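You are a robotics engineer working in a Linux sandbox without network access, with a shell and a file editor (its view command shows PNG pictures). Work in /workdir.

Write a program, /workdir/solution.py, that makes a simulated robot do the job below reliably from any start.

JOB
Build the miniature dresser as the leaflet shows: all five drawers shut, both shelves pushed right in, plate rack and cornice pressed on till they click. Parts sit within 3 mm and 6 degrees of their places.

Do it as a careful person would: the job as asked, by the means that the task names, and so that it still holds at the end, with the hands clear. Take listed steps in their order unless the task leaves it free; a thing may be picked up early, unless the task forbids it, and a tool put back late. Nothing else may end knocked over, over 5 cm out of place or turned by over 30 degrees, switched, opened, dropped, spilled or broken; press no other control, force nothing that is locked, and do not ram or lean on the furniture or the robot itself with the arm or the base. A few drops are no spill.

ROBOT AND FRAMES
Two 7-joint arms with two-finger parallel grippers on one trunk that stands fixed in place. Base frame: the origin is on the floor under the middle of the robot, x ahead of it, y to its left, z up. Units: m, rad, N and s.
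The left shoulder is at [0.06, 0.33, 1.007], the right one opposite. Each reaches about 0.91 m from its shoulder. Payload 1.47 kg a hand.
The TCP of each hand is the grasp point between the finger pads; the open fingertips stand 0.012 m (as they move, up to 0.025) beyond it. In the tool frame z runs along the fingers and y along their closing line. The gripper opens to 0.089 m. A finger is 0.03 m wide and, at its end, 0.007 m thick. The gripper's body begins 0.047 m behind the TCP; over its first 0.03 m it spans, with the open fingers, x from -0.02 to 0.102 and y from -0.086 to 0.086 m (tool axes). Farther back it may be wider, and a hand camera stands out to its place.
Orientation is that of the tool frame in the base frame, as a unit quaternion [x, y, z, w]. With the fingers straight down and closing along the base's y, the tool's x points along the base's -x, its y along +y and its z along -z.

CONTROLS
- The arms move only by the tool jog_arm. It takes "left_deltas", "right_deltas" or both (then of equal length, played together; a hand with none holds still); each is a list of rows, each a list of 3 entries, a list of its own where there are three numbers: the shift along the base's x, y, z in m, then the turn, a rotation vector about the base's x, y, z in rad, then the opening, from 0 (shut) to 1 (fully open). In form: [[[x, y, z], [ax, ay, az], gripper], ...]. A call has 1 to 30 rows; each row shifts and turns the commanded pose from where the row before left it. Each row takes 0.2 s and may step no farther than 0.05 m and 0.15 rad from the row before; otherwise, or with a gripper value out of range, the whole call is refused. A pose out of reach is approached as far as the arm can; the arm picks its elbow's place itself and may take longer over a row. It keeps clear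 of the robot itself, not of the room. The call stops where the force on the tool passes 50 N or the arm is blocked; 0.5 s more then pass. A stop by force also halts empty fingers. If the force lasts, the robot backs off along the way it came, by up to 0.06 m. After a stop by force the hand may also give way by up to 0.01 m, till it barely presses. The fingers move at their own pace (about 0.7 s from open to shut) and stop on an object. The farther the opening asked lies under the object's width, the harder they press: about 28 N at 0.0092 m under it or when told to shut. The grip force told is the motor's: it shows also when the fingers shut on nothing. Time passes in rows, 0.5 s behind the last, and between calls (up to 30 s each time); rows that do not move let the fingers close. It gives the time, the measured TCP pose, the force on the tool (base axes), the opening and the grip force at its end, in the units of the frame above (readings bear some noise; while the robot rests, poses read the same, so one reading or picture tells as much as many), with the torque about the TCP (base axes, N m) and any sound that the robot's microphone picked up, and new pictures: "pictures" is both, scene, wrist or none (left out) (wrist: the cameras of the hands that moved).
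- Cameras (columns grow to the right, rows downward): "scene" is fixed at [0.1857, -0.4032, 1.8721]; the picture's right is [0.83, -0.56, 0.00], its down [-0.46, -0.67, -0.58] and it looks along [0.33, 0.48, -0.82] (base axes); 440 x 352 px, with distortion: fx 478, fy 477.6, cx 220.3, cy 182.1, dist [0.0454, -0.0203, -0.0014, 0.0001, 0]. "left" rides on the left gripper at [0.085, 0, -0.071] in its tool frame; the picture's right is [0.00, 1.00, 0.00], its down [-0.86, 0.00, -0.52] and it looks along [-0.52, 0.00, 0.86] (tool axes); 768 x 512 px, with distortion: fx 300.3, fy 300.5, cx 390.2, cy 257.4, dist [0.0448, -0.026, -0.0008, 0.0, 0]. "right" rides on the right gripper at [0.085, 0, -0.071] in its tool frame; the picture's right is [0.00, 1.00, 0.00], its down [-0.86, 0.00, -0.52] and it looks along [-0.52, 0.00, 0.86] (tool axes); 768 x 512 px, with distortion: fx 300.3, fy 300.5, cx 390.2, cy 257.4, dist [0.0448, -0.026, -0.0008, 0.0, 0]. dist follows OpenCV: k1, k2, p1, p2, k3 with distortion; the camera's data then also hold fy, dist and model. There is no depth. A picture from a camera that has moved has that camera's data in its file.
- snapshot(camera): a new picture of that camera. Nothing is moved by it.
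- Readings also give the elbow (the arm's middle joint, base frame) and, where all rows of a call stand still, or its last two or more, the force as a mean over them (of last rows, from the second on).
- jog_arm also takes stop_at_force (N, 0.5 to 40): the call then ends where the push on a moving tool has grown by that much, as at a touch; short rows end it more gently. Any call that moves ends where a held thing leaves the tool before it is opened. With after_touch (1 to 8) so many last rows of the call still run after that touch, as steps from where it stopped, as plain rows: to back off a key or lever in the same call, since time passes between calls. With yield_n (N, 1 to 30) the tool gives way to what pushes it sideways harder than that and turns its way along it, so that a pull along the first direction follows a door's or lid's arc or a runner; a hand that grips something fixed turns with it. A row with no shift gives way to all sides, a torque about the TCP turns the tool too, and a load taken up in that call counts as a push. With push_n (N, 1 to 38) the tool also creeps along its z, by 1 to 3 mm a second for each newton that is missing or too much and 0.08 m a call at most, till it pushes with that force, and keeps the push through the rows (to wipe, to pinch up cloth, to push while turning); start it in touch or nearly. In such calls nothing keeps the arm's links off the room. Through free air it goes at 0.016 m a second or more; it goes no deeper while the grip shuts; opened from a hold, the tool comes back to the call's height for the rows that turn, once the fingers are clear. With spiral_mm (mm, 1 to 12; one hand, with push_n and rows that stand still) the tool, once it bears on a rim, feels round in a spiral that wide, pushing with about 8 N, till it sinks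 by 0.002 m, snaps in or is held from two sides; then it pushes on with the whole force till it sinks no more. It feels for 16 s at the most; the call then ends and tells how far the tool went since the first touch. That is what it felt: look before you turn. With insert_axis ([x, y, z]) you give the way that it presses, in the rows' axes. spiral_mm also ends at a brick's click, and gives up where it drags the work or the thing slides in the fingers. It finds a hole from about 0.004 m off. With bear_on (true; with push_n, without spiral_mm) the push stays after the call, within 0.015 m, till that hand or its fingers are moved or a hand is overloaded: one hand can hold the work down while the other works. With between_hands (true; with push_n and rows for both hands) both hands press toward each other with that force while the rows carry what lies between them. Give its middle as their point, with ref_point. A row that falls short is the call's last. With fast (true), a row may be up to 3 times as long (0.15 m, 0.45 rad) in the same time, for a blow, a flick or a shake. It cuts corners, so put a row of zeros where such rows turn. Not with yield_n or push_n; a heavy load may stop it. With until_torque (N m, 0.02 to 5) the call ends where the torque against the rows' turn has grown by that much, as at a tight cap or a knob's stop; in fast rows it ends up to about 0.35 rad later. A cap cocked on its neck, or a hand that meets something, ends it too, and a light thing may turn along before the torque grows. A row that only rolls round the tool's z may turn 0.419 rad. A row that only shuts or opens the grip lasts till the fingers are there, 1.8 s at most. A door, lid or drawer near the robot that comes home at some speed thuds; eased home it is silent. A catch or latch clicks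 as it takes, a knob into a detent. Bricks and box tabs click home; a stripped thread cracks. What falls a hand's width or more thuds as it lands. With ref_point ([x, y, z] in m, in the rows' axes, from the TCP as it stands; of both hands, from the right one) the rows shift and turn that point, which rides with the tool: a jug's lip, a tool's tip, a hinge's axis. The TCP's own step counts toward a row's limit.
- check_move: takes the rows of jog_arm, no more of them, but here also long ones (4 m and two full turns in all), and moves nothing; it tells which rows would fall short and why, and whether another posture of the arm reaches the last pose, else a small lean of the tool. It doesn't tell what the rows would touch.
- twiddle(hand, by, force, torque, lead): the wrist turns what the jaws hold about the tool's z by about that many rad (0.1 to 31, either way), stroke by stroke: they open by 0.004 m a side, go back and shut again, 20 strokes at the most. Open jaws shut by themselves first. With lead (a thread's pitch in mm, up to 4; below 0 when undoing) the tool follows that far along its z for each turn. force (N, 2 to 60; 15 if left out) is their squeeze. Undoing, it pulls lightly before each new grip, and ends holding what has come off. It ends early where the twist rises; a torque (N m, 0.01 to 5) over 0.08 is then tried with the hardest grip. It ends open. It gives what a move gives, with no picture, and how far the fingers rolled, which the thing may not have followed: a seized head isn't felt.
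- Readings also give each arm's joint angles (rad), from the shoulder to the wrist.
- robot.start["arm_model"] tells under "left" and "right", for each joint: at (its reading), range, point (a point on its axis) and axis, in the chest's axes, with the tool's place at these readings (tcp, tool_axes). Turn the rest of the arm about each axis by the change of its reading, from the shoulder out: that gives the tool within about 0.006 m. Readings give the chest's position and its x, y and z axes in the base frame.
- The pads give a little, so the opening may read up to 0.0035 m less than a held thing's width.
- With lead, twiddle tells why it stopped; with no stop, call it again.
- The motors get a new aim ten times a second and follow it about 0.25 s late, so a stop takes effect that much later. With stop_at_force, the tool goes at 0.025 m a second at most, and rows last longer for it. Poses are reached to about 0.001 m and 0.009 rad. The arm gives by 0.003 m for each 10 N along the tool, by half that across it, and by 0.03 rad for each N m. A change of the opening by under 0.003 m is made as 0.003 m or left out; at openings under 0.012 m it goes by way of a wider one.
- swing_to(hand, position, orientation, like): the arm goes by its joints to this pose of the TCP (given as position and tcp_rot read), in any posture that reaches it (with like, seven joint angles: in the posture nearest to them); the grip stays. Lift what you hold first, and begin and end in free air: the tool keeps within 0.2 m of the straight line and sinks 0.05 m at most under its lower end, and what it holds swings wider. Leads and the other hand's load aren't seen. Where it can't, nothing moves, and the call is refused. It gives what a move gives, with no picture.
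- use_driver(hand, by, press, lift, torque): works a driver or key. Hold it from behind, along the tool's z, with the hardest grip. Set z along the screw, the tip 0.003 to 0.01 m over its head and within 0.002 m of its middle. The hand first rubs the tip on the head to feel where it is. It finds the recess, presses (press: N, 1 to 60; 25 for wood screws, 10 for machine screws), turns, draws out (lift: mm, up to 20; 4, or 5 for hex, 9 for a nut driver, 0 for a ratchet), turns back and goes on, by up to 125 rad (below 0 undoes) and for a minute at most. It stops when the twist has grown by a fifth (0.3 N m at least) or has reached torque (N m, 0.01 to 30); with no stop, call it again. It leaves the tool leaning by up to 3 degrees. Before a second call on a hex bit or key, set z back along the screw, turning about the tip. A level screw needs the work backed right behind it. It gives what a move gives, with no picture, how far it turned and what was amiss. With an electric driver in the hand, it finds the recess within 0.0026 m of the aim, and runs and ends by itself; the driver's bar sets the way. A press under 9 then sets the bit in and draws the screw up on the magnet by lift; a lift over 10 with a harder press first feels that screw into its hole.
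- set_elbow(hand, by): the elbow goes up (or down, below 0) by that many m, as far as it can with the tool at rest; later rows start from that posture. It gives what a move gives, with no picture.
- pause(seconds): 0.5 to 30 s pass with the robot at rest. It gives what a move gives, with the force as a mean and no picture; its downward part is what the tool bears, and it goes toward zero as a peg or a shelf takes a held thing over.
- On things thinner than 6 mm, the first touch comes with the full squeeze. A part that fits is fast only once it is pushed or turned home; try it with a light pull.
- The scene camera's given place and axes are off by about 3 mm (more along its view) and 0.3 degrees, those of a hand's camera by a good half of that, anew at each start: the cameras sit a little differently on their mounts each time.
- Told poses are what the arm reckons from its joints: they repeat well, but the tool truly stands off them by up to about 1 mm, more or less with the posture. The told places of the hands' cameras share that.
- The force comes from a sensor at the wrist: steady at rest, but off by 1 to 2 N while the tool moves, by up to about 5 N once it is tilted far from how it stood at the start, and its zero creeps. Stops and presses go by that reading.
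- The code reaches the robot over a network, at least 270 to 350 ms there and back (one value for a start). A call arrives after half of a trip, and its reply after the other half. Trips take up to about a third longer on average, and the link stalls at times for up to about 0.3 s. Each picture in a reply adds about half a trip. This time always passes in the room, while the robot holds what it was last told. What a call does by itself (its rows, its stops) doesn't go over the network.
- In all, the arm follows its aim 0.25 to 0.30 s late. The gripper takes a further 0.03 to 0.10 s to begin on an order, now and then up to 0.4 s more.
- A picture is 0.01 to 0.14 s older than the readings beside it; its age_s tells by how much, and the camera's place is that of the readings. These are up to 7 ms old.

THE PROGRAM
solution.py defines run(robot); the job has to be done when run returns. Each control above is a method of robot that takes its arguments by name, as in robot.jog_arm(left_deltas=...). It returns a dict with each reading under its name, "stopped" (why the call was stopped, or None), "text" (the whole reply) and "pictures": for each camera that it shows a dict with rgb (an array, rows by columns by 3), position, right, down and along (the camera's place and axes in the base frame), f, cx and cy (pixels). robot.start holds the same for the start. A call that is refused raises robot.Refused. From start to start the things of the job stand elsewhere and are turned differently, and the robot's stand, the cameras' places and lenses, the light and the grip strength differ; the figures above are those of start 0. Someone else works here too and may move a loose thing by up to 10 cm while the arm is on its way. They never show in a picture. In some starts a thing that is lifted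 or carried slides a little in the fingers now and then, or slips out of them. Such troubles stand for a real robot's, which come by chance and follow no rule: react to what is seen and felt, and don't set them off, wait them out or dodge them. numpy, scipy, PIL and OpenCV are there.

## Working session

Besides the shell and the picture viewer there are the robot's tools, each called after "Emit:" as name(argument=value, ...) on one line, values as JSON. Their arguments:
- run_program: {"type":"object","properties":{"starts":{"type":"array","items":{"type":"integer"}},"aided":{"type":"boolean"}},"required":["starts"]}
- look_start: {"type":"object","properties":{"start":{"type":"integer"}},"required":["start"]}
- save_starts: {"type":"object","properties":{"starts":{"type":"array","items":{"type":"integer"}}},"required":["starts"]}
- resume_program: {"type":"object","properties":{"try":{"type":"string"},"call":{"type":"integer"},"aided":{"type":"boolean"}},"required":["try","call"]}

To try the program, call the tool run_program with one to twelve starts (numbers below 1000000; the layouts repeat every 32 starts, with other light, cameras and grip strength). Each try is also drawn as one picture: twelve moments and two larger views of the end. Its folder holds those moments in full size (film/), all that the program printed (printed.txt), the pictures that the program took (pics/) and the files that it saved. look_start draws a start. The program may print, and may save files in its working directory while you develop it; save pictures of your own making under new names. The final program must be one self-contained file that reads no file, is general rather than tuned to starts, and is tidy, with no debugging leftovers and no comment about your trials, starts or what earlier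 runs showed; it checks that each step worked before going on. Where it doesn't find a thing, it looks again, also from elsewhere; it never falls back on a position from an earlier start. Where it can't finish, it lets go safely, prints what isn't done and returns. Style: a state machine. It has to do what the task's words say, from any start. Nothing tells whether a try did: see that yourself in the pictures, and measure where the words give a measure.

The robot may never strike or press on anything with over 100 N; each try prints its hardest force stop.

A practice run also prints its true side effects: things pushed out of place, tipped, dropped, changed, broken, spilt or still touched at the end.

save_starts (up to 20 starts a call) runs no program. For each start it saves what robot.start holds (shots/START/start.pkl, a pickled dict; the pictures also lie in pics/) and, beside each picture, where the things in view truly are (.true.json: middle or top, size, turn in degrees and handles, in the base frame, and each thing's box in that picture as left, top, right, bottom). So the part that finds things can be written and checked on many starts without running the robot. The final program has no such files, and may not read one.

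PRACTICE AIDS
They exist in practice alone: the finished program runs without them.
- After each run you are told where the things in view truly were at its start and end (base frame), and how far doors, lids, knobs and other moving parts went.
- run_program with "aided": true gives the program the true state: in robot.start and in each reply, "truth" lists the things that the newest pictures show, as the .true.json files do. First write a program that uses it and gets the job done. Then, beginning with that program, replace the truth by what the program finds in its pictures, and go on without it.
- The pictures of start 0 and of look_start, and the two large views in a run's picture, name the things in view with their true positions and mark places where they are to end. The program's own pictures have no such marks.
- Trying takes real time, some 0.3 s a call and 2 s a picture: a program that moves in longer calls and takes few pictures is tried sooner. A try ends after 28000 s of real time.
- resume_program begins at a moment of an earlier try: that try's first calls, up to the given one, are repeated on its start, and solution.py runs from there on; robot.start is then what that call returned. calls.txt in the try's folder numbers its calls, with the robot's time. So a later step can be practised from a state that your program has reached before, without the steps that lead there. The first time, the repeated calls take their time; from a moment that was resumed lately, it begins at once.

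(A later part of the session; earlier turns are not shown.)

```bash
cd /workdir; cat src/35_find.py src/40_arm.py src/45_hand.py src/48_parts.py
```

```text
# ---------------------------------------------------------------- finding shapes in pictures

def edge_field(view):
    """For each pixel a complex number: how clear an edge is there, and twice the heading that it has if level."""
    gx, gy = (cv2.Sobel(view.image, cv2.CV_32F, *order, scale=0.125) for order in ((1, 0), (0, 1)))
    tensor = (gx * gx - gy * gy).sum(2) + 2j * (gx * gy).sum(2)
    size = np.abs(tensor).astype(np.float32) + 1e-6
    clear = size / (size + (1.2 * view.grain) ** 2) * size / cv2.dilate(size, np.ones((3, 3)))
    across = np.sqrt(tensor / size)
    rows, columns = np.indices(size.shape)
    x, y = (columns - view.centre[0]) / view.focus[0], (rows - view.centre[1]) / view.focus[1]
    normal = np.stack([across.real, across.imag, -x * across.real - y * across.imag], -1) @ view.camera[:2, :3].T
    field = -(normal[..., 0] + 1j * normal[..., 1]) ** 2
    field *= clear / (np.abs(field) + 1e-9)
    return np.dstack([field.real, field.imag]).astype(np.float32)


class Relief:
    """The edges of some views, laid over a level grid at any height."""

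    def __init__(self, views, low, high, rim, cell=2 * MM):
        self.views, self.cell, self.low = views, cell, np.asarray(low[:2]) - rim
        self.rim = round(rim / cell)
        self.shape = tuple(np.rint((np.asarray(high[:2]) + rim - self.low) / cell).astype(int))
        self.spots = np.moveaxis(np.indices(self.shape), 0, -1) * cell + self.low
        self.fields, self.layers = [self.prepare(view) for view in views], {}

    def prepare(self, view):
        """A view's widened edges, with a weight that is zero where a hand is in the way."""
        middle = np.append(self.spots.mean((0, 1)), TABLE_TOP)
        blur = np.clip(0.8 * self.cell * view.focus[0] / np.linalg.norm(view.camera[:3, 3] - middle), 1, 2.5)
        field = cv2.GaussianBlur(edge_field(view), (0, 0), blur) * (1.6 * blur)
        field /= np.maximum(1, np.linalg.norm(field, axis=2, keepdims=True))
        height, width = field.shape[:2]
        uv = np.moveaxis(np.mgrid[2:height:4, 2:width:4][::-1], 0, -1)
        rays = np.dstack([(uv - view.centre) / view.focus, np.ones(uv.shape[:2])]).reshape(-1, 3)
        free = ~view.screens.hides(view.camera[:3, 3], apply(view.camera, rays * 2))
        free = cv2.resize(free.reshape(uv.shape[:2]).astype(np.float32), (width, height))[..., None]
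        return np.dstack([field * free, free]).astype(np.float32)

    def layer(self, number):
        if number not in self.layers:
            points = np.dstack([self.spots, np.full(self.shape, number * self.cell)])[::4, ::4]
            total = np.zeros((*self.shape, 3), np.float32)
            to_fine = np.float32([[4, 0, 0], [0, 4, 0]])
            for view, field in zip(self.views, self.fields):
                q = apply(inv(view.camera), points)
                sharpness = np.minimum(1, (self.cell * view.focus[0] / np.linalg.norm(q, axis=2) / 2) ** 2)
                coarse = np.dstack([view.pixels(q), sharpness * (np.hypot(q[..., 0], q[..., 1]) < 1.5 * q[..., 2])])
                fine = cv2.warpAffine(np.clip(coarse, -1e4, 1e4).astype(np.float32), to_fine, self.shape[::-1],
                                      borderMode=cv2.BORDER_REPLICATE)
                total += cv2.remap(field, fine[..., 0], fine[..., 1], cv2.INTER_LINEAR) * fine[..., 2:]
            self.layers[number] = np.ascontiguousarray(np.moveaxis(total[..., :2] / (total[..., 2:] + 0.05), 2, 0))
        return self.layers[number]

    def candidates(self, shape, rest, yaws, count):
        """The likeliest poses of a shape that lies as in rest, but shifted and turned; each with a score."""
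        points, dirs = apply(rest, shape.points), shape.dirs @ rest[:3, :3].T
        eyes = apply(inv(rest), [rest[:3, 3] + 0.3 * EZ + 0.15 * level(a) for a in np.arange(5) * 72 * DEG])
        shown = np.mean([~shape.hides(eye, shape.points) for eye in eyes], 0) > 0.7
        usable = np.flatnonzero(shown & (np.abs(dirs[:, 2]) < 0.5))
        usable = np.random.default_rng(0).permutation(usable)[:70]
        points, slants = points[usable], 2 * np.arctan2(dirs[usable, 1], dirs[usable, 0])
        layers = [self.layer(round(z / self.cell)) for z in points[:, 2]]
        rows, columns = np.array(self.shape) - 2 * self.rim
        best, best_yaw = np.full((rows, columns), -np.inf, np.float32), np.zeros((rows, columns))
        for yaw in yaws:
            score = np.zeros((rows, columns), np.float32)
            cells = np.clip(np.rint(apply(turn(EZ * yaw), points)[:, :2] / self.cell).astype(int), -self.rim, self.rim) + self.rim
            for layer, (i, j), slant in zip(layers, cells, slants + 2 * yaw):
                for plane, share in zip(layer, (np.cos(slant), np.sin(slant))):
                    cv2.scaleAdd(plane[i:i + rows, j:j + columns], share, score, score)
            best_yaw[score > best] = yaw
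            best = np.maximum(best, score)
        peaks = np.argwhere(best == cv2.dilate(best, np.ones((9, 9))))
        peaks = peaks[np.argsort(-best[tuple(peaks.T)])[:count]]
        return [(best[i, j] / len(points), upright(*self.spots[i + self.rim, j + self.rim], 0, best_yaw[i, j]) @ rest) for i, j in peaks]


# Each colour's warmth and greenness, taken against the table's, and how much the warmth varies.
TINTS = {"table": (0.0, 0.0, 0.08), "green": (0.29, 0.125, 0.1), "white": (0.39, 0.0, 0.1), "beige": (0.55, 0.025, 0.11),
         "yellow": (0.77, 0.075, 0.14), "brown": (0.85, 0.01, 0.15), "tan": (0.75, 0.02, 0.17)}


def tint(colours):
    red, green, blue = np.log(colours + 6).T
    return np.column_stack([red - blue, green - (red + blue) / 2])


def table_tint(view, bench):
    """The tint of the bare table in a view, or None if too little of it shows."""
    spots = apply(bench, np.random.default_rng(0).uniform((0, -1, 0), (0.4, 0, 0), (1500, 3)))
    tints = tint(view.colours(spots[view.shows(spots)]))
    bluest = tints[tints[:, 0] < min(-0.1, np.percentile(tints[:, 0], 60))] if len(tints) else tints
    return np.median(bluest, 0) if len(bluest) > 60 else None


def colour_votes(thing, view, others, frame=None):
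    """For each pixel on a thing, how much its colour speaks for the thing (up to 1) or against it (down to -1)."""
    T = thing.pose_in(view)
    q = apply(inv(view.camera) @ (T if frame is None else frame), thing.shape.corners(5 * MM))
    if q[:, 2].min() < 0.02:
        return np.zeros(0)
    step = max(1 / view.focus[0], np.ptp(q[:, :2] / q[:, 2:], axis=0).prod() ** 0.5 / 90)
    x, y = (np.arange(max(-1.3, line.min()), min(1.3, line.max()), step) for line in (q[:, :2] / q[:, 2:]).T)
    rays = np.stack(np.meshgrid(x, y, [1.0]), -1).reshape(-1, 3)
    own = inv(T) @ view.camera
    solids, depth = thing.shape.first_hit(own[:3, 3], rays @ own[:3, :3].T)
    spots = apply(view.camera, rays[solids >= 0] * depth[solids >= 0, None])
    seen = view.shows(spots, [other for other in others if other is not thing])
    colours = view.colours(spots[seen])
    tints = tint(colours) - view.table

    def density(expected):
        return np.exp(-0.5 * (((tints[:, 0] - expected[..., 0]) / expected[..., 2]) ** 2 + ((tints[:, 1] - expected[..., 1]) / 0.035) ** 2))
    expected = np.array([TINTS[colour] for colour in thing.shape.colours])[solids[solids >= 0][seen]]
    odds = np.log(density(expected) + 0.02) - np.log(2 * density(np.array(TINTS["table"])) + 0.15)
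    return np.clip(odds / 2, -1, 1) * (colours.max(1) > 18) * (colours.max(1) < 250)


def rating(thing, views, others):
    """How well edges and colours agree with a thing: about 1 where it is there, under 0.7 where it isn't."""
    votes = np.concatenate([colour_votes(thing, view, others) for view in views])
    return support(thing, views, others, 1.2) + 0.3 * votes.sum() / (np.abs(votes).sum() + 5)


def facing_votes(thing, twin, view, others):
    """How much more a view speaks for a thing as it is than for the same thing turned by twin."""
    def votes(one, frame):
        total = 0.5 * colour_votes(one, view, others, frame).sum()
        for trace in traces_of(one, [view], others, 9999):
            places, strength = trace.match(2)
            total += (trace.weight * (strength * np.exp(-0.5 * (places / 1.2) ** 2) - 0.55)).sum()
        return total

    margins = []
    for T in (thing.T, thing.T @ twin):
        one = thing.at(T)
        refine([one], [view], [spread(1, 1)], others, reaches=(2, 1.5))
        margins.append(votes(one, one.pose_in(view)) - votes(one.at(one.T @ twin), one.pose_in(view)))
    return (margins[0] - margins[1]) / 2


# ---------------------------------------------------------------- arm kinematics

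def spin(axis, angles):
    """Rotations about the y (1) or z (2) axis, one for each angle."""
    c, s = np.cos(angles), np.sin(angles)
    R = np.zeros(np.shape(angles) + (3, 3))
    i, j = (axis + 1) % 3, (axis + 2) % 3
    R[..., axis, axis], R[..., i, i], R[..., j, j], R[..., j, i], R[..., i, j] = 1, c, c, s, -s
    return R


class Arm:
    """Forward and inverse kinematics. Straightened, the joints turn about z, y, z, y, z, y, z."""

    AXES = (2, 1, 2, 1, 2, 1, 2)

    def __init__(self, model, chest):
        T, points, self.sign = np.eye(4), [], np.ones(7)
        for i, (axis, point, at) in enumerate(zip(model["axis"], model["point"], model["at"])):
            points.append(apply(T, point))
            self.sign[i] = np.sign((T[:3, :3] @ axis)[self.AXES[i]])
            T = T @ turned_about(np.eye(4), point, -at * unit(axis))
        tool = T @ pose(model["tcp"], np.transpose(model["tool_axes"]))
        self.shoulder = np.asarray(chest) + points[0]
        self.upper, self.fore, self.hand = ((b - a) * (1, 0, 1) for a, b in (
            (points[0], points[3]), (points[3], points[5]), (points[5], tool[:3, 3])))
        self.tool_axes = np.round(tool[:3, :3])
        self.low, self.high = np.transpose(model["range"])

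    def frames(self, q):
        """For rows of joint angles: each link's axes, the elbow, the wrist and the tool's pose."""
        q = np.atleast_2d(q) * self.sign
        R = [spin(2, q[:, 0])]
        for i in range(1, 7):
            R.append(R[-1] @ spin(self.AXES[i], q[:, i]))
        elbow = self.shoulder + R[2] @ self.upper
        wrist = elbow + R[3] @ self.fore
        tool = np.tile(np.eye(4), (len(q), 1, 1))
        tool[:, :3, :3], tool[:, :3, 3] = R[6] @ self.tool_axes, wrist + R[5] @ self.hand
        return R, elbow, wrist, tool

    def tool(self, q):
        return self.frames(q)[3][0]

    def slack(self, q):
        """How far the nearest joint is from its end; a straight elbow counts as an end."""
        q = np.atleast_2d(q)
        return np.minimum(np.minimum(q - self.low, self.high - q).min(1), q[:, 3] - 0.42)

    def postures(self, T, step=2 * DEG):
        """All the ways to reach a tool pose, sampled along the last joint."""
        q7 = np.arange(self.low[6], self.high[6], step)
        R6 = T[:3, :3] @ self.tool_axes.T @ spin(2, -q7)
        reach = T[:3, 3] - R6 @ self.hand - self.shoulder
        length = np.linalg.norm(reach, axis=1)
        a, b = np.linalg.norm(self.upper), np.linalg.norm(self.fore)
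        bend = (length ** 2 - a * a - b * b) / (2 * a * b)
        q4 = np.arccos(np.clip(bend, -1, 1)) + np.arctan2(*self.upper[::2]) - np.arctan2(*self.fore[::2])
        reach4 = spin(1, -q4) @ self.upper + self.fore
        reach6 = np.einsum("nji,nj->ni", R6, reach)
        lean = reach4[:, 2] / np.hypot(reach6[:, 0], reach6[:, 2])
        ok = (np.abs(bend) < 1) & (np.abs(lean) < 1)
        q4, q7, R6, reach4, reach6, lean = (v[ok] for v in (q4, q7, R6, reach4, reach6, lean))
        found = []
        for side in (1, -1):
            q6 = np.arctan2(-reach6[:, 0], reach6[:, 2]) + side * np.arccos(lean)
            reach5 = np.einsum("nij,nj->ni", spin(1, q6), reach6)
            q5 = np.arctan2(0, reach4[:, 0]) - np.arctan2(reach5[:, 1], reach5[:, 0])
            R3 = R6 @ spin(1, -q6) @ spin(2, -q5) @ spin(1, -q4)
            for flip in (1, -1):
                q1 = np.arctan2(flip * R3[:, 1, 2], flip * R3[:, 0, 2])
                q2 = flip * np.arccos(np.clip(R3[:, 2, 2], -1, 1))
                q3 = np.arctan2(flip * R3[:, 2, 1], -flip * R3[:, 2, 0])
                found.append(np.column_stack([q1, q2, q3, q4, q5, q6, q7]))
        q = (np.vstack(found) * self.sign - self.low) % (2 * np.pi) + self.low
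        return q[self.slack(q) > 0]

    def jacobian(self, q):
        R, elbow, wrist, tool = self.frames(q)
        tip = tool[:, :3, 3]
        pivots = [self.shoulder] * 3 + [elbow, wrist, wrist, tip]
        about = np.stack([R[i][:, :, self.AXES[i]] * self.sign[i] for i in range(7)], 1)
        levers = np.stack([tip - p for p in pivots], 1)
        return np.concatenate([np.cross(about, levers), about], 2).transpose(0, 2, 1), tool

    def follow(self, q, poses):
        """The joint angles on the way through tool poses, from each row of q, moving least.

        Also tells for each row whether all the poses are reached.
        """
        q = np.atleast_2d(q).copy()
        track, ok = [], np.ones(len(q), bool)
        for T in poses:
            for _ in range(3):
                J, tool = self.jacobian(q)
                D = T[:3, :3] @ tool[:, :3, :3].transpose(0, 2, 1)
                error = np.hstack([T[:3, 3] - tool[:, :3, 3], (D[:, (2, 0, 1), (1, 2, 0)] - D[:, (1, 2, 0), (2, 0, 1)]) / 2])
                Jt = J.transpose(0, 2, 1)
                q += np.clip((Jt @ np.linalg.solve(J @ Jt + 1e-4 * np.eye(6), error[..., None]))[..., 0], -0.3, 0.3)
            ok &= np.abs(error).max(1) < 2 * MM
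            track.append(q.copy())
        return np.stack(track, 1), ok


# ---------------------------------------------------------------- the hand

OPEN = 0.0888
MOUNT = pose((0.085, 0, -0.071), axes((-0.517, 0, 0.856), (-0.856, 0, -0.517)))


def tip(width):
    """How far the fingertips stand beyond the TCP at this opening."""
    return np.sqrt(0.055 ** 2 - (width / 2 - 0.009) ** 2) - 0.0307


@functools.lru_cache(None)
def hand_blocks(width_mm):
    """The finger blades, and the rest of the hand, in the tool's frame."""
    y, z = width_mm / 2, tip(width_mm * MM) / MM
    blade = Blocks.of((-16, 16, y, y + 7, z - 39, z), (-10, 10, y + 5, y + 14, z - 39, z - 9))
    links = Blocks.of((-18, 18, y, y + 22, z - 56, z - 37), (-16, 16, y + 5, y + 33, z - 72, z - 54),
                      (-13, 13, 30, 52 + 0.78 * y, -88, z - 68))
    body = Blocks.of((-28, 28, -48, 48, -85, -49), (-38, 38, -50, 50, -155, -80), (-57, -33, -17, 17, -120, -85),
                     (70, 110, -22, 22, -102, -64), (35, 80, -15, 15, -135, -95))
    other = turn(EZ * np.pi)
    wrist = Blocks.rod(-0.17 * EZ, -0.26 * EZ, 0.042)
    return blade + blade.at(other), links + links.at(other) + body + wrist


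@functools.lru_cache(None)
def hand_balls(width_mm):
    blades, rest = hand_blocks(width_mm)
    bulk = Blocks(rest.rows[:-1]).at(np.eye(4), 3 * MM)
    wrist = np.outer(np.linspace(-0.17, -0.27, 4), EZ), np.full(4, 0.05)
    return tuple(np.concatenate(part) for part in zip(blades.balls(), bulk.balls(), wrist))


def finger_outline(width):
    """The edges of both fingers that stand out in the hand's own camera."""
    y = width / MM / 2
    ends = np.array([((-14.3, y, 6), (-14.3, y, -23)), ((-12, y, 10.25), (11, y, 10.25)),
                     ((14.5, y + 3.2, 11), (14.5, y + 6, 11)), ((16, y + 7.1, 7), (16, y + 7.1, -1))]) * MM
    lines = list(zip([*ends, *ends * (1, -1, 1)], (20, 16, 6, 10) * 2))
    return SimpleNamespace(points=np.vstack([np.linspace(a, b, n) for (a, b), n in lines]),
                           dirs=np.vstack([[unit(b - a)] * n for (a, b), n in lines]),
                           hides=lambda eye, points: np.zeros(len(points), bool))


# ---------------------------------------------------------------- the parts (mm; x across, front toward -y, z up)

class Kind:
    """A kind of part: its looks, its bulk, the ways in which it can lie and where it can be pinched.

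    A pinch is the axis along which the fingers close, the box (mm) that they close on, and a cost.
    Turned end for end about its middle (mm), a part looks nearly the same.
    """

    def __init__(self, name, solids, blocks, pinches=(), middle=(0, 0, 0), spacing=2.0):
        self.name, self.shape, self.blocks, self.pinches = name, Shape(solids, spacing), blocks, list(pinches)
        self.middle, self.bulk = np.array(middle) * MM, Blocks([(pose(self.shape.centre), self.shape.half, 0.0)])
        volumes = [ConvexHull(solid).volume for solid in self.shape.solids]
        self.weight_point = np.average([solid.min(0) + solid.max(0) for solid in self.shape.solids], 0, volumes) / 2

    def joined(self, other, seat):
        """This kind with a part of another kind fixed to it."""
        both = copy.copy(self)
        both.shape, both.blocks = self.shape.joined(other.shape, seat[:3, 3]), self.blocks + other.blocks.at(seat)
        both.bulk = self.bulk + other.bulk.at(seat)
        for cached in ("corners", "balls", "grips", "rests"):
            vars(both).pop(cached, None)
        return both

    def corners(self):
        points = np.vstack(self.shape.solids)
        return points[ConvexHull(points).vertices]

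    def balls(self):
        return self.blocks.balls(4 * MM, 12 * MM)

    def grips(self):
        return [grip for axis, limits, cost in self.pinches for grip in grips_on(self, axis, np.reshape(limits, (3, 2)) * MM, cost)]

    def laid(self, down):
        """Its pose on the plane z = 0 with this side down and its middle over the origin."""
        T = pose(R=axes(-np.asarray(down, float), EY if abs(down[1]) < 0.7 else EZ).T)
        middle = apply(T, self.shape.centre)
        return moved(T, (-middle[0], -middle[1], -apply(T, self.corners)[:, 2].min()))

    def rests(self):
        """The poses in which it stays lying, the upright one first."""
        found = [self.laid(-EZ)]
        for plane in facets(self.corners)[0]:
            T = self.laid(plane[:3])
            points, weight = apply(T, self.corners), apply(T, self.weight_point)
            foot = ConvexHull(points[points[:, 2] < 0.3 * MM, :2]).equations
            steady = -(foot[:, :2] @ weight[:2] + foot[:, 2]).max() > 0.14 * weight[2]
            if steady and all(plane[:3] @ other[2, :3] > -0.99 for other in found):
                found.append(T)
        return found


def grips_on(kind, axis, limits, cost):
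    """The tool poses, in a part's frame, in which the pads get enough of a pinch and the hand clears the part.

    Grips with the same slant differ only in where they take hold.
    """
    closing, (u, v) = np.eye(3)[axis], [i for i in range(3) if i != axis]
    sizes, middle = np.ptp(limits, axis=1), limits.mean(1)
    width, most = sizes[axis], min(sizes[u], 0.028) * min(sizes[v], 0.028)
    spots = np.tile(middle, (24 * 24, 1))
    spots[:, [u, v]] += (np.array(list(itertools.product(np.arange(24), repeat=2))) - 11.5) / 24 * sizes[[u, v]]
    grips = []
    for angle in np.arange(24) * 15 * DEG:
        R = axes(np.cos(angle) * np.eye(3)[u] + np.sin(angle) * np.eye(3)[v], closing)
        local = (spots - middle) @ R
        span = np.abs(local[:, 0]).max() + 8 * MM
        for side in np.linspace(-span, span, 2 * int(np.ceil(span / min(0.012, span / 5))) + 1):
            under = np.abs(local[:, 0] - side) < 0.014
            for depth in local[under, 2].min() + np.array([6, 9, 12, 16, 21, 27]) * MM if under.any() else ():
                held = under & (local[:, 2] < depth - 1 * MM) & (local[:, 2] > depth - 0.037)
                share = min(1, held.mean() * sizes[u] * sizes[v] / most)
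                if share > 0.18:
                    lever = np.linalg.norm((spots[held].mean(0) - kind.weight_point)[[u, v]])
                    for flip in (0, np.pi):
                        T = pose(middle + R @ (side, 0, depth - tip(width)), R) @ turn(EZ * flip)
                        grips.append(SimpleNamespace(T=T, width=width, slant=(axis, round(width / MM), angle, flip),
                                                     cost=cost + 2.5 * (1 - share) ** 2 + 20 * lever))
    poses = np.array([grip.T for grip in grips])
    centres, radii = (np.concatenate(pair) for pair in zip(*(hand_balls(round(width / MM + more)) for more in (4, 10))))
    free = np.min([kind.blocks.clearance(placed(poses @ shift(z=-back), centres), radii, 0.004) for back in (0, 0.02)], 0)
    return [grip for grip, room in zip(grips, free) if room > 1.2 * MM]


def both_sides(*solids):
    return [*solids, *((mirrored(points), colour) for points, colour in solids)]


def make_base():
    green, top = "green", "yellow"
    solids = [(box(-58.8, 58.8, -25.5, 25.5, 64.2, 70), top), (box(-60.1, 60.1, -22.5, 20.5, 11, 14), green),
              (box(-60.1, 60.1, -22.5, 20.5, 41, 44), green), (box(-60.1, 60.1, -22.5, 20.5, 61, 64.2), green),
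              (box(-1.5, 1.5, -22.5, 20.5, 14, 41), green), (box(-60.1, 60.1, 20.5, 23.5, 11, 64.2), green),
              (box(-60.1, 60.1, -20.7, -17.7, 4, 11), green)]
    solids += both_sides((box(58.8, 63.3, -25.5, 0.2, 64.2, 70), top), (box(58.8, 63.3, 18.7, 25.5, 64.2, 70), top),
                         (box(63.3, 68.1, -25.5, 25.5, 64.2, 70), top), (box(60.1, 64, -22.5, 23.5, 0, 64.2), green),
                         (box(19, 22, -22.5, 20.5, 44, 61), green))
    return Kind("base", solids, Blocks.of((-64, 64, -22.5, 23.5, 0, 64), (-68, 68, -25.5, 25.5, 64, 70)),
                [(1, (-35, 35, -25.5, 25.5, 64, 70), 0), (2, (-50, 50, -17, 23, 11, 70), 2)], (0, 0, 35))


def make_drawer(name, w, h):
    def ring(radius, y):
        return [(radius * np.cos(a), y, h / 2 + radius * np.sin(a)) for a in np.arange(4) * np.pi / 2 + np.pi / 4]
    solids = [(box(-w, w, 0, 3.2, 0, h), "beige"), (box(3.1 - w, w - 3.1, 3.2, 39.3, 0, 2.5), "beige"),
              (hull(box(-w, w, 39.3, 39.3, 0, h), box(1.3 - w, w - 1.3, 42.4, 42.4, 1.2, h - 1.3)), "beige"),
              *both_sides((box(w - 3.1, w, 3.2, 39.3, 0, h), "beige")), (hull(ring(2.9, -2.8), ring(2.9, -6.2)), "brown")]
    blocks = Blocks.of((-w, w, 0, 3.2, 0, h), (-w, w, 39.3, 42.4, 0, h), (-w, 3.1 - w, 0, 42.4, 0, h),
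                       (w - 3.1, w, 0, 42.4, 0, h), (-w, w, 0, 42.4, 0, 2.5), (-2.5, 2.5, -6.3, 0, h / 2 - 2.5, h / 2 + 2.5))
    pinches = [(0, (-w, w, 0, 39, 0, h), 0), (1, (-w, w, 0, 42.4, 1, h - 1), 0.5), (2, (-w, w, 0, 39, 0, h), 1)]
    return Kind(name, solids, blocks, pinches, (0, 21.2, h / 2), 1.5)


def make_rack():
    def runner(z0, z1, flare0, flare1):
        return hull(box(58, 61, -14, -14, z0 + flare0, z1 - flare1), box(58, 61, -11.6, 11, z0, z1)), "green"
    solids = [(box(-61, 61, 11, 14, 0, 96), "white"), (box(-58, 58, -14, -11, 87, 96), "green")]
    solids += both_sides((box(61, 64, -14, 14, 0, 96), "green"), runner(0, 30.1, 0, 1.1), runner(33.8, 58.1, 1.1, 1.1),
                         runner(61.8, 96, 1.1, 0), (hull(box(59, 63, -9, 9, -4, 0), box(60.2, 61.8, -7.8, 7.8, -6, -6)), "green"))
    blocks = Blocks.of((-64, -58, -14, 14, 0, 96), (58, 64, -14, 14, 0, 96), (-61, 61, 11, 14, 0, 96),
                       (-58, 58, -14, -11, 87, 96), (-63, -59, -9, 9, -6, 0), (59, 63, -9, 9, -6, 0))
    pinches = [(1, (-50, 50, -14, 14, 87, 96), 0), (1, (-50, 50, 11, 14, 0, 96), 0.5),
               (1, (-64, -58, -14, 14, 10, 96), 1), (1, (58, 64, -14, 14, 10, 96), 1),
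               (0, (-64, -58, -14, 11, 10, 80), 1), (0, (58, 64, -14, 11, 10, 80), 1)]
    return Kind("plate rack", solids, blocks, pinches, (0, 0, 48))


def make_shelf():
    solids = [(hull(box(-60.6, 60.6, 0, 22, 0, 3.1), box(-59.6, 59.6, 24.3, 24.3, 0, 3.1)), "yellow"),
              (box(-57, 57, 0, 3, 3.1, 11), "green")]
    return Kind("shelf", solids, Blocks.of((-60.6, 60.6, 0, 24.3, 0, 3.1), (-57, 57, 0, 3, 0, 11)),
                [(1, (-59, 59, 0, 24.3, 0, 3.1), 0), (2, (-57, 57, 0, 3, 0, 11), 0), (1, (-57, 57, 0, 3, 3.1, 11), 0)],
                (0, 12.15, 1.5), 1.5)


def make_cornice():
    solids = [(hull(box(-65, 65, -15, 14, 0, 0), box(-70, 70, -20, 14, 5, 13)), "green"),
              (hull(box(-57.7, 57.7, -10.7, 10.7, -4, 0), box(-56.5, 56.5, -9.5, 9.5, -6, -6)), "tan")]
    return Kind("cornice", solids, Blocks.of((-70, 70, -20, 14, 0, 13), (-57.7, 57.7, -10.7, 10.7, -6, 0)),
                [(1, (-60, 60, -20, 14, 5, 13), 0), (2, (-56, 56, -9.5, 9.5, -6, 13), 0.5)], (0, -3, 9))


BASE, RACK, SHELF, CORNICE = make_base(), make_rack(), make_shelf(), make_cornice()
WIDE, SMALL = make_drawer("wide drawer", 28.85, 26.1), make_drawer("small drawer", 18.6, 16.15)
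KIT = {BASE: 1, RACK: 1, CORNICE: 1, SHELF: 2, WIDE: 2, SMALL: 3}


class Slot:
    """A part's place on the base, and the way along which it goes there; further out than free (mm) it is loose."""

    def __init__(self, name, kind, place, way, free):
        self.name, self.kind, self.seat, self.way, self.free = name, kind, pose(np.array(place) * MM), way, free * MM
        self.pressed = way[2] < 0

    def out(self, distance):
        return moved(self.seat, -distance * self.way)


# In the order of the leaflet.
SLOTS = [Slot("left wide drawer", WIDE, (-30.75, -22.3, 14.4), EY, 42.4), Slot("right wide drawer", WIDE, (30.75, -22.3, 14.4), EY, 42.4),
         Slot("left small drawer", SMALL, (-41, -22.3, 44.4), EY, 42.4), Slot("middle small drawer", SMALL, (0, -22.3, 44.4), EY, 42.4),
         Slot("right small drawer", SMALL, (41, -22.3, 44.4), EY, 42.4), Slot("plate rack", RACK, (0, 9.5, 70), -EZ, 6),
         Slot("lower shelf", SHELF, (0, -3.8, 100.4), EY, 25), Slot("upper shelf", SHELF, (0, -3.8, 128.4), EY, 25),
         Slot("cornice", CORNICE, (0, 9.5, 166), -EZ, 6)]

# The table with the holders that are screwed to it, from the front left corner of its top.
BENCH = Kind("table", [(box(0, 520, -1320, 0, -28, 0), "blue"), (box(96, 201, -688, -564, 0, 4.5), "tan"),
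                       (box(236, 284, -705.5, -545.5, 0, 4.5), "tan"), (box(91, 316, -874.5, -758, 0, 4.5), "tan"),
                       (box(131, 268, -1091, -914, 0, 4.5), "tan")], Blocks.of((0, 520, -1320, 0, -100, 0)), spacing=8.0)
HOLDERS = Blocks.of((96, 201, -688, -564, 0, 4.5), (102, 194, -668, -660, 0, 13), (102, 194, -592, -584, 0, 13),
                    (236, 284, -705.5, -545.5, 0, 4.5), (246, 274, -692.5, -680.5, 0, 12), (246, 274, -570.5, -558.5, 0, 12),
                    (91, 316, -874.5, -758, 0, 4.5))
# The other kit, the walls, the window sill and the door's lever.
SURROUNDINGS = Blocks.of((102, 305, -860, -772, 0, 26), (131, 268, -1091, -914, 0, 30), (315, 470, -1095, -900, 0, 150),
                         (60, 330, -1320, -1110, 0, 130), (-1000, 600, 22, 200, -730, 1500), (535, 700, -1500, 100, -730, 1500),
                         (490, 600, -1500, -100, 110, 200), (-190, -70, -30, 50, 255, 325))
LEAFLET = Kind("leaflet", [(apply(turn(-30 * DEG * EX), box(-210, 210, 0, 1, 3, 300)), "white")],
               Blocks.of((-211, 211, -1, 12, 0, 302)).at(turn(-30 * DEG * EX)) + Blocks.of((-211, 211, 10, 170, 0, 6)), spacing=6.0)
LEAFLET_NEAR = upright(0.305, -0.356, 0, -90 * DEG)
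STAND = Blocks.of((-200, 170, -470, 470, 600, 745))
TABLE_TOP = 0.73
```

```bash
cd /workdir; cat src/60_rig.py src/65_plan.py src/70_work.py
```

```text
# ---------------------------------------------------------------- the robot

class Trouble(Exception):
    """A step didn't go as it should."""


class Hand:
    """One arm with its gripper and its camera, as last read."""

    RADII = np.array([0.08, 0.1, 0.07, 0.07, 0.09, 0.065, 0.06, 0.06, 0.06, 0.075, 0.06])

    def __init__(self, name, start):
        self.name, self.arm = name, Arm(start["arm_model"][name], start["chest position"])
        self.asked, self.mount, self.tints = OPEN, MOUNT, []
        self.read(start)

    def read(self, reply):
        name = self.name
        if name + "_position" in reply:
            self.T = pose(reply[name + "_position"], Rotation.from_quat(reply[name + "_tcp_rot"]).as_matrix())
            self.q, self.width = np.array(reply[name + "_joint angles"]), reply[name + "_gripper_width"]
            self.force = np.array(reply.get(name + "_mean force", reply[name + "_ft_force"]))

    def links(self, q):
        """For rows of joint angles: the centres of the balls that cover the arm, and the tool's poses."""
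        arm = self.arm
        R, elbow, wrist, tool = arm.frames(q)
        shoulder = np.broadcast_to(arm.shoulder, elbow.shape)
        return np.stack([shoulder - 0.15 * EZ, shoulder, *(shoulder + R[2] @ (arm.upper * (0, 0, s)) for s in (0.4, 0.7)), elbow,
                         *(elbow + R[3] @ (arm.fore * (x, 0, s)) for x, s in ((0.8, 0.22), (1, 0.42), (1, 0.6), (1, 0.8))),
                         wrist, wrist + R[5] @ (arm.hand * (0.6, 0, 0))], 1), tool

    def blocks(self, q=None, width=None):
        """The arm and the hand as an obstacle, as they stand or in the given posture."""
        centres, tool = self.links(self.q if q is None else q)
        blades, rest = hand_blocks(round((self.width if width is None else width) / MM))
        return (blades + rest).at(self.T if q is None else tool[0]) + Blocks(
            (pose(centre), (0, 0, 0), radius) for centre, radius in zip(centres[0], self.RADII))

    def screens(self):
        """What of the arm and the hand can hide things."""
        centres = self.links(self.q)[0][0]
        blades, rest = hand_blocks(round(self.width / MM))
        rods = [Blocks.rod(centres[a], centres[b], 0.05) for a, b in ((1, 4), (5, 9), (9, 10))]
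        return sum(rods, (blades + rest).at(self.T, 0.8 * MM))


class Rig:
    """Talks to the robot and keeps its readings."""

    def __init__(self, robot):
        self.robot = robot
        self.left, self.right = self.hands = Hand("left", robot.start), Hand("right", robot.start)
        self.reply, self.clicks = robot.start, 0

    def other(self, hand):
        return self.right if hand is self.left else self.left

    def call(self, control, **arguments):
        try:
            self.reply = getattr(self.robot, control)(**arguments)
        except self.robot.Refused as refusal:
            raise Trouble(f"the robot refused a move ({refusal})") from None
        for hand in self.hands:
            hand.read(self.reply)
        self.clicks += "click" in self.reply["text"]
        return self.reply.get("stopped")

    def rows(self, hand, rows, **options):
        """Plays rows of a shift and a turn. Tells why the robot stopped short, if it did."""
        rows = [[list(map(float, step)), list(map(float, spin_by)), min(1.0, float(hand.asked / OPEN))] for step, spin_by in rows]
        for start in range(0, len(rows), 30):
            stopped = self.call("jog_arm", **{hand.name + "_deltas": rows[start:start + 30]}, **options)
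            if stopped:
                return stopped
        return None

    def jog(self, hand, poses, pace=0.015, **options):
        """Moves the tool straight from pose to pose, and lets it come to rest."""
        rows, last = [], hand.T
        for T in poses:
            step, spin_by = T[:3, 3] - last[:3, 3], rotvec(T @ inv(last))
            count = int(np.ceil(max(np.linalg.norm(step) / pace, np.linalg.norm(spin_by) / min(0.13, 10 * pace), 1e-3)))
            rows += [(step / count, spin_by / count)] * count
            last = T
        return self.rows(hand, rows + [(np.zeros(3), np.zeros(3))], **options)

    def grip(self, hand, width):
        hand.asked = min(OPEN, width)
        return self.rows(hand, [(np.zeros(3), np.zeros(3))] * 2)

    def swing(self, hand, q, T=None):
        T = hand.arm.tool(q) if T is None else T
        return self.call("swing_to", hand=hand.name, position=T[:3, 3].tolist(),
                         orientation=Rotation.from_matrix(T[:3, :3]).as_quat().tolist(), like=q.tolist())

    def view_of(self, picture, hand=None):
        told = pose(picture["position"], Rotation.from_matrix(
            np.column_stack([picture["right"], picture["down"], picture["along"]])).as_matrix())
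        tools = {each.name: each.T for each in self.hands}
        if hand:
            tools[hand.name] = hand.T = told @ inv(MOUNT)
        screens = self.left.screens() + self.right.screens()
        return View(picture, hand.T @ hand.mount if hand else told, tools, screens)

    def snap(self, hand):
        self.call("snapshot", camera=hand.name)
        return self.view_of(self.reply["pictures"][hand.name], hand)

    def calibrate(self, hand, picture):
        """Finds where the camera truly sits from where it shows the fingers. Tells whether it did."""
        fingers, view = Thing(finger_outline(hand.width), np.eye(4)), View(picture, MOUNT)
        search(fingers, [view], spread(7, 0), count=3000)
        refine([fingers], [view], [spread(3, 0)], priors=[np.eye(4)])
        hand.mount = inv(fingers.T) @ MOUNT
        return support(fingers, [view]) > 0.6


# ---------------------------------------------------------------- postures and ways

JOINT_WEIGHTS = np.array([1.2, 1.5, 1.0, 1.0, 0.6, 0.6, 0.4])


def between(poses, step=0.02, angle=0.15):
    """The poses, with more put in on the straight ways between them."""
    found = [poses[0]]
    for A, B in zip(poses, poses[1:]):
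        count = int(np.ceil(max(*np.divide(gap(A, B), (step, angle)), 1e-3)))
        found += [blend(A, B, (i + 1) / count) for i in range(count)]
    return np.array(found)


def joint_distance(a, b):
    return np.linalg.norm((a - b) * JOINT_WEIGHTS, axis=-1)


class Planner:
    """Finds postures and free ways for one hand, opened so far and with this load, among obstacles."""

    HAND = np.array([(0, 0, -0.02), (0, 0, -0.1), (0.09, 0, -0.085)]), np.array([0.05, 0.06, 0.035])

    def __init__(self, hand, obstacles, width, load=None):
        self.hand, self.arm, self.obstacles, self.load = hand, hand.arm, obstacles, load
        self.centres, self.radii = hand_balls(round(width / MM))
        if load:
            self.centres = np.vstack([self.centres, apply(load.T, load.kind.balls[0])])
            self.radii = np.concatenate([self.radii, load.kind.balls[1]])

    def hand_gap(self, poses, enough=0.03):
        return self.obstacles.clearance(placed(np.asarray(poses), self.centres), self.radii, enough)

    def arm_gap(self, q):
        centres, tools = self.hand.links(q)
        radii = self.hand.RADII
        own = np.linalg.norm(placed(tools, self.HAND[0])[:, :, None] - centres[:, None, :9], axis=3) - radii[:9] - self.HAND[1][:, None]
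        folded = np.linalg.norm(centres[:, 8:, None] - centres[:, None, :3], axis=3) - radii[:3] - radii[8:, None]
        return np.min([self.obstacles.clearance(centres[:, 2:], radii[2:]), own.min((1, 2)) + 0.005, folded.min((1, 2))], 0)

    def postures(self, poses, starts=None):
        """The postures at the first pose from which the tool can be led through the others.

        Gives each at the first pose and at the last, with a cost that grows near limits and obstacles.
        """
        q = self.arm.postures(poses[0], 4 * DEG) if starts is None else np.atleast_2d(starts)
        q = q[self.arm.slack(q) > 0.06]
        q = q[self.arm_gap(q) > 0] if len(q) else q
        if not len(q):
            return q, q, np.zeros(0)
        track, ok = self.arm.follow(q, between(poses, 0.04, 0.25))
        flat = track.reshape(-1, 7)
        J = self.arm.jacobian(flat)[0] * np.array([3, 3, 3, 1, 1, 1])[:, None]
        slack, room, agility = (values.reshape(len(q), -1).min(1) for values in (
            self.arm.slack(flat), self.arm_gap(flat), np.linalg.svd(J, compute_uv=False)[:, -1]))
        ok &= (slack > 0.06) & (room > 0) & (agility > 0.04)
        cost = 7 * np.maximum(0, 0.4 - slack) + 40 * np.maximum(0, 0.04 - room) + 10 * np.maximum(0, 0.25 - agility)
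        return q[ok], track[ok, -1], cost[ok]

    def best(self, poses, near=None):
        """The best way through tool poses, with its first and last posture and its cost; or None."""
        first, last, cost = self.postures(poses)
        if not len(cost):
            return None
        cost = cost + 0.6 * joint_distance(first, self.hand.q if near is None else near)
        return SimpleNamespace(hand=self.hand, tools=poses, first=first[cost.argmin()], last=last[cost.argmin()], cost=cost.min())

    def follows(self, poses, strain=np.inf):
        """Whether the arm gets through the tool poses from the posture that it has."""
        return bool((self.postures(poses, self.hand.q)[2] < strain).any())

    def route(self, goal, allowed=None):
        """The postures to swing through to the goal, or None. Allowed may rule out some tool poses."""
        ends = np.array([self.hand.q, goal])
        hand_margin = np.minimum(0.02, self.hand_gap(self.arm.frames(ends)[3]) - 1 * MM)
        arm_margin = np.minimum(0.015, self.arm_gap(ends) - 2 * MM)

        def clear(q):
            tools = self.arm.frames(q)[3]
            away = np.maximum(0, joint_distance(q[:, None], ends) - 0.1)
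            good = (self.arm.slack(q) > min(0.03, self.arm.slack(ends).min() - 0.01))
            good &= self.arm_gap(q) > np.minimum(0.015, (arm_margin + 0.03 * away).min(1))
            if allowed:
                good &= allowed(tools) | (away.min(1) == 0)
            if good.any():
                good[good] = self.hand_gap(tools[good]) > np.minimum(0.02, (hand_margin + 0.04 * away[good]).min(1))
            return good

        def free(a, b):
            line = np.linspace(a, b, int(joint_distance(a, b) / 0.025) + 3)
            return clear(line[2::5]).all() and clear(line).all()

        random, nodes, known = np.random.default_rng(1), ends, {}
        for scatter in (0, 0.12, 0.25, 0.5, 0.8, 1.2):
            if scatter:
                along = np.clip(random.uniform(-0.15, 1.15, (250, 1)), 0, 1)
                more = ends[0] + along * (ends[1] - ends[0]) + random.normal(0, scatter, (250, 7)) / JOINT_WEIGHTS * 0.7
                nodes = np.vstack([nodes, more[clear(more)][:50]])
            cost = joint_distance(nodes[:, None], nodes) + 0.3
            for (a, b), is_free in known.items():
                cost[a, b] = cost[b, a] = cost[a, b] if is_free else 0
            for _ in range(120):
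                before = dijkstra(cost, indices=1, return_predecessors=True)[1]
                if before[0] < 0:
                    break
                path = [0]
                while path[-1] != 1:
                    path.append(before[path[-1]])
                for a, b in zip(path, path[1:]):
                    if (a, b) not in known:
                        known[a, b] = known[b, a] = free(nodes[a], nodes[b])
                    if not known[a, b]:
                        cost[a, b] = cost[b, a] = 0
                        break
                else:
                    return [q for a, b in zip(path, path[1:]) for q in self.swings(nodes[a], nodes[b])]
        return None

    def swings(self, a, b):
        """Splits a way so that in each swing the tool keeps near a straight line."""
        places = self.arm.frames(np.linspace(a, b, 13))[3][:, :3, 3]
        stray = np.linalg.norm(places - np.linspace(places[0], places[-1], 13), axis=1).max()
        if stray < 0.1 and places[:, 2].min() > places[(0, -1), 2].min() - 0.025:
            return [b]
        return self.swings(a, (a + b) / 2) + self.swings((a + b) / 2, b)


# ---------------------------------------------------------------- moving about

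class Part(Thing):
    """A part as it is believed to lie. Facing sums up the votes against its being the other way round."""

    def __init__(self, kind, T):
        super().__init__(kind.shape, T)
        self.kind = self.plain = kind
        self.facing, self.pinched = 0.0, 0.0
        self.twin = turned_about(np.eye(4), kind.middle, np.eye(3)[np.abs(T[2, :3]).argmax()] * np.pi)


class Mover:
    """Knows where things are and moves the hands among them."""

    def __init__(self, robot):
        self.rig = Rig(robot)
        self.hands = self.rig.hands
        self.parts, self.parking, self.gone = [], {}, []
        self.bench = self.leaflet = None
        self.fixtures = self.room = self.unknown = Blocks()

    def furnish(self, bench, leaflet):
        self.bench, self.leaflet = Part(BENCH, bench), Part(LEAFLET, leaflet)
        self.fixtures = (HOLDERS + SURROUNDINGS).at(bench) + LEAFLET.blocks.at(leaflet, 3 * MM)
        self.room = STAND + BENCH.blocks.at(bench) + self.fixtures
        for hand, side in zip(self.hands, (1, -1)):
            if hand not in self.parking:
                planner = Planner(hand, self.room, OPEN)
                spots = [pose((0.36, y * side, 1.12), axes(-EZ, level(yaw * DEG))) for y in (0.3, 0.25) for yaw in range(0, 360, 45)]
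                self.parking[hand] = min(filter(None, (planner.best([T]) for T in spots)), key=lambda way: way.cost).first

    def holder(self, part):
        return next((hand for hand in self.hands if hand.name == part.hand), None)

    def load(self, hand):
        return next((part for part in self.parts if part.hand == hand.name), None)

    def where(self, part):
        return self.holder(part).T @ part.T if part.hand else part.T

    def lose(self, part):
        """Forgets a part, but keeps in mind where to look for it first."""
        self.gone.append(apply(self.where(part), part.shape.centre))
        self.parts.remove(part)

    def blocks_of(self, skip=()):
        return sum((part.kind.blocks.at(self.where(part)) for part in self.parts if part not in skip), Blocks())

    def planner(self, hand, width=None, skip=(), mate=None, loaded=True):
        """A planner for this hand. The other arm counts as the given blocks, else as parked unless it holds something."""
        other, load = self.rig.other(hand), self.load(hand)
        if mate is None:
            mate = other.blocks() if self.load(other) not in (None, *skip) else other.blocks(self.parking[other], OPEN)
        obstacles = self.room + self.unknown + self.blocks_of([load, *skip]) + mate
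        return Planner(hand, obstacles, hand.width if width is None else width, load if loaded else None)

    def over_table(self, points, inset):
        spot = apply(inv(self.bench.T), points)
        return ((spot > BENCH.shape.low + inset) & (spot < BENCH.shape.high - inset))[..., :2].all(-1)

    def check(self, hand, stopped=None):
        """Raises a trouble if the hand has lost its load or was stopped."""
        load = self.load(hand)
        if load and hand.width < max(0.35 * load.pinched, load.pinched - 12 * MM):
            self.lose(load)
            raise Trouble(f"the {load.kind.name} has slipped out of the {hand.name} hand")
        if stopped:
            raise Trouble(f"the {hand.name} arm was stopped ({stopped[:100]})")

    def jog(self, hand, poses, pace=0.015, **options):
        self.check(hand, self.rig.jog(hand, poses, pace, **options))

    def touch(self, hand, T, force, pace=0.002):
        """Moves slowly toward a pose until the force has grown by so much. Tells whether it has."""
        stopped = self.rig.jog(hand, [T], pace, stop_at_force=force)
        self.check(hand)
        return bool(stopped)

    def make_way(self, hand, way):
        """Parks the other arm if it is empty and too near a way of this one."""
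        mate = self.rig.other(hand)
        beside = Planner(hand, mate.blocks(), hand.width, self.load(hand))
        ahead = np.linspace(way.first, way.last, 4)
        if min(beside.arm_gap(ahead).min() + 0.01, beside.hand_gap(hand.arm.frames(ahead)[3]).min()) < 0.015:
            self.park(mate)

    def park(self, hand):
        if not self.load(hand) and joint_distance(hand.q, self.parking[hand]) > 0.3:
            planner = self.planner(hand, mate=self.rig.other(hand).blocks())
            self.swing_along(hand, planner.route(self.parking[hand]))

    def swing_along(self, hand, route, T=None):
        if route is None:
            raise Trouble(f"the {hand.name} arm has no free way")
        for q in route:
            self.check(hand, self.rig.swing(hand, q, T if q is route[-1] else None))

    def glide(self, hand, tools):
        """Takes the hand to the first of the tool poses in straight moves, as low as it can. Tells whether it did."""
        planner = self.planner(hand, mate=self.rig.other(hand).blocks())
        start, end = hand.T, tools[0]
        margin = min(0.012, planner.hand_gap([start, end]).min() - 1 * MM)
        other_way = turn(EZ * np.pi) if np.abs(rotvec(end @ inv(start))[2]) > 1.5 else None
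        for rise, detour in itertools.product((0.0, 0.025, 0.05, 0.09, 0.14), (False, True)):
            if detour and other_way is None:
                continue
            top = max(start[2, 3], end[2, 3]) + rise
            A, B = (moved(T, EZ * (top - T[2, 3])) for T in (start, end))
            half = blend(A, B, 0.5)
            path = [A, pose(half[:3, 3], (other_way @ half)[:3, :3]) if detour else half, B, end]
            if planner.hand_gap(between([start, *path], 0.008, 0.06)).min() > margin and planner.follows([start, *path, *tools], 1.5):
                self.jog(hand, path, 0.025)
                return planner.follows([hand.T, *tools])
        return False

    def travel(self, hand, way):
        """Brings the hand to where a way begins. What it holds stays low and over the table if it can."""
        mate, load = self.rig.other(hand), self.load(hand)
        self.make_way(hand, way)
        if (load or joint_distance(hand.q, way.first) < 0.35) and self.glide(hand, way.tools):
            return

        def kept_safe(tools):
            spot = placed(tools, apply(load.T, [load.shape.centre]))[:, 0]
            return self.over_table(spot, 0.03) & (spot[:, 2] < TABLE_TOP + 0.3)
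        route = self.planner(hand, mate=mate.blocks()).route(way.first, load and kept_safe)
        if route is None:
            self.park(mate)
            planner = self.planner(hand, mate=mate.blocks())
            route = (load and planner.route(way.first, kept_safe)) or planner.route(way.first)
        self.swing_along(hand, route, way.tools[0])

    def vantage(self, hand, points, sights, skip):
        """The best way to a look at the points, or None. A sight is a heading, a downward slope, a distance and a cost."""
        planner, middle = self.planner(hand, OPEN), np.mean(points, 0)
        screens = self.blocks_of(skip) + LEAFLET.blocks.at(self.leaflet.T)
        options = []
        for azimuth, slope, distance, cost in sights:
            ray = level(azimuth) * np.cos(slope) - EZ * np.sin(slope)
            eye = middle - ray * distance
            hidden = screens.hides(eye, points - 2 * MM * ray).mean()
            for roll in (0, 45, -45, 90, -90, 135, -135, 180):
                camera = pose(eye, axes(ray, level(azimuth) + EZ)) @ turn(EZ * roll * DEG) @ turn(-EX * 6 * DEG)
                options.append((cost + 8 * hidden + abs(roll) / 200, camera @ inv(hand.mount)))
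        options.sort(key=lambda option: option[0])
        room = planner.hand_gap([T for _, T in options])
        best = None
        for cost, T in [option for option, free in zip(options, room) if free > 0.02][:80]:
            if best and cost + 0.6 > best.cost:
                break
            way = planner.best([T])
            if way and (not best or cost + 0.4 * way.cost < best.cost):
                best, best.cost = way, cost + 0.4 * way.cost
        return best
```

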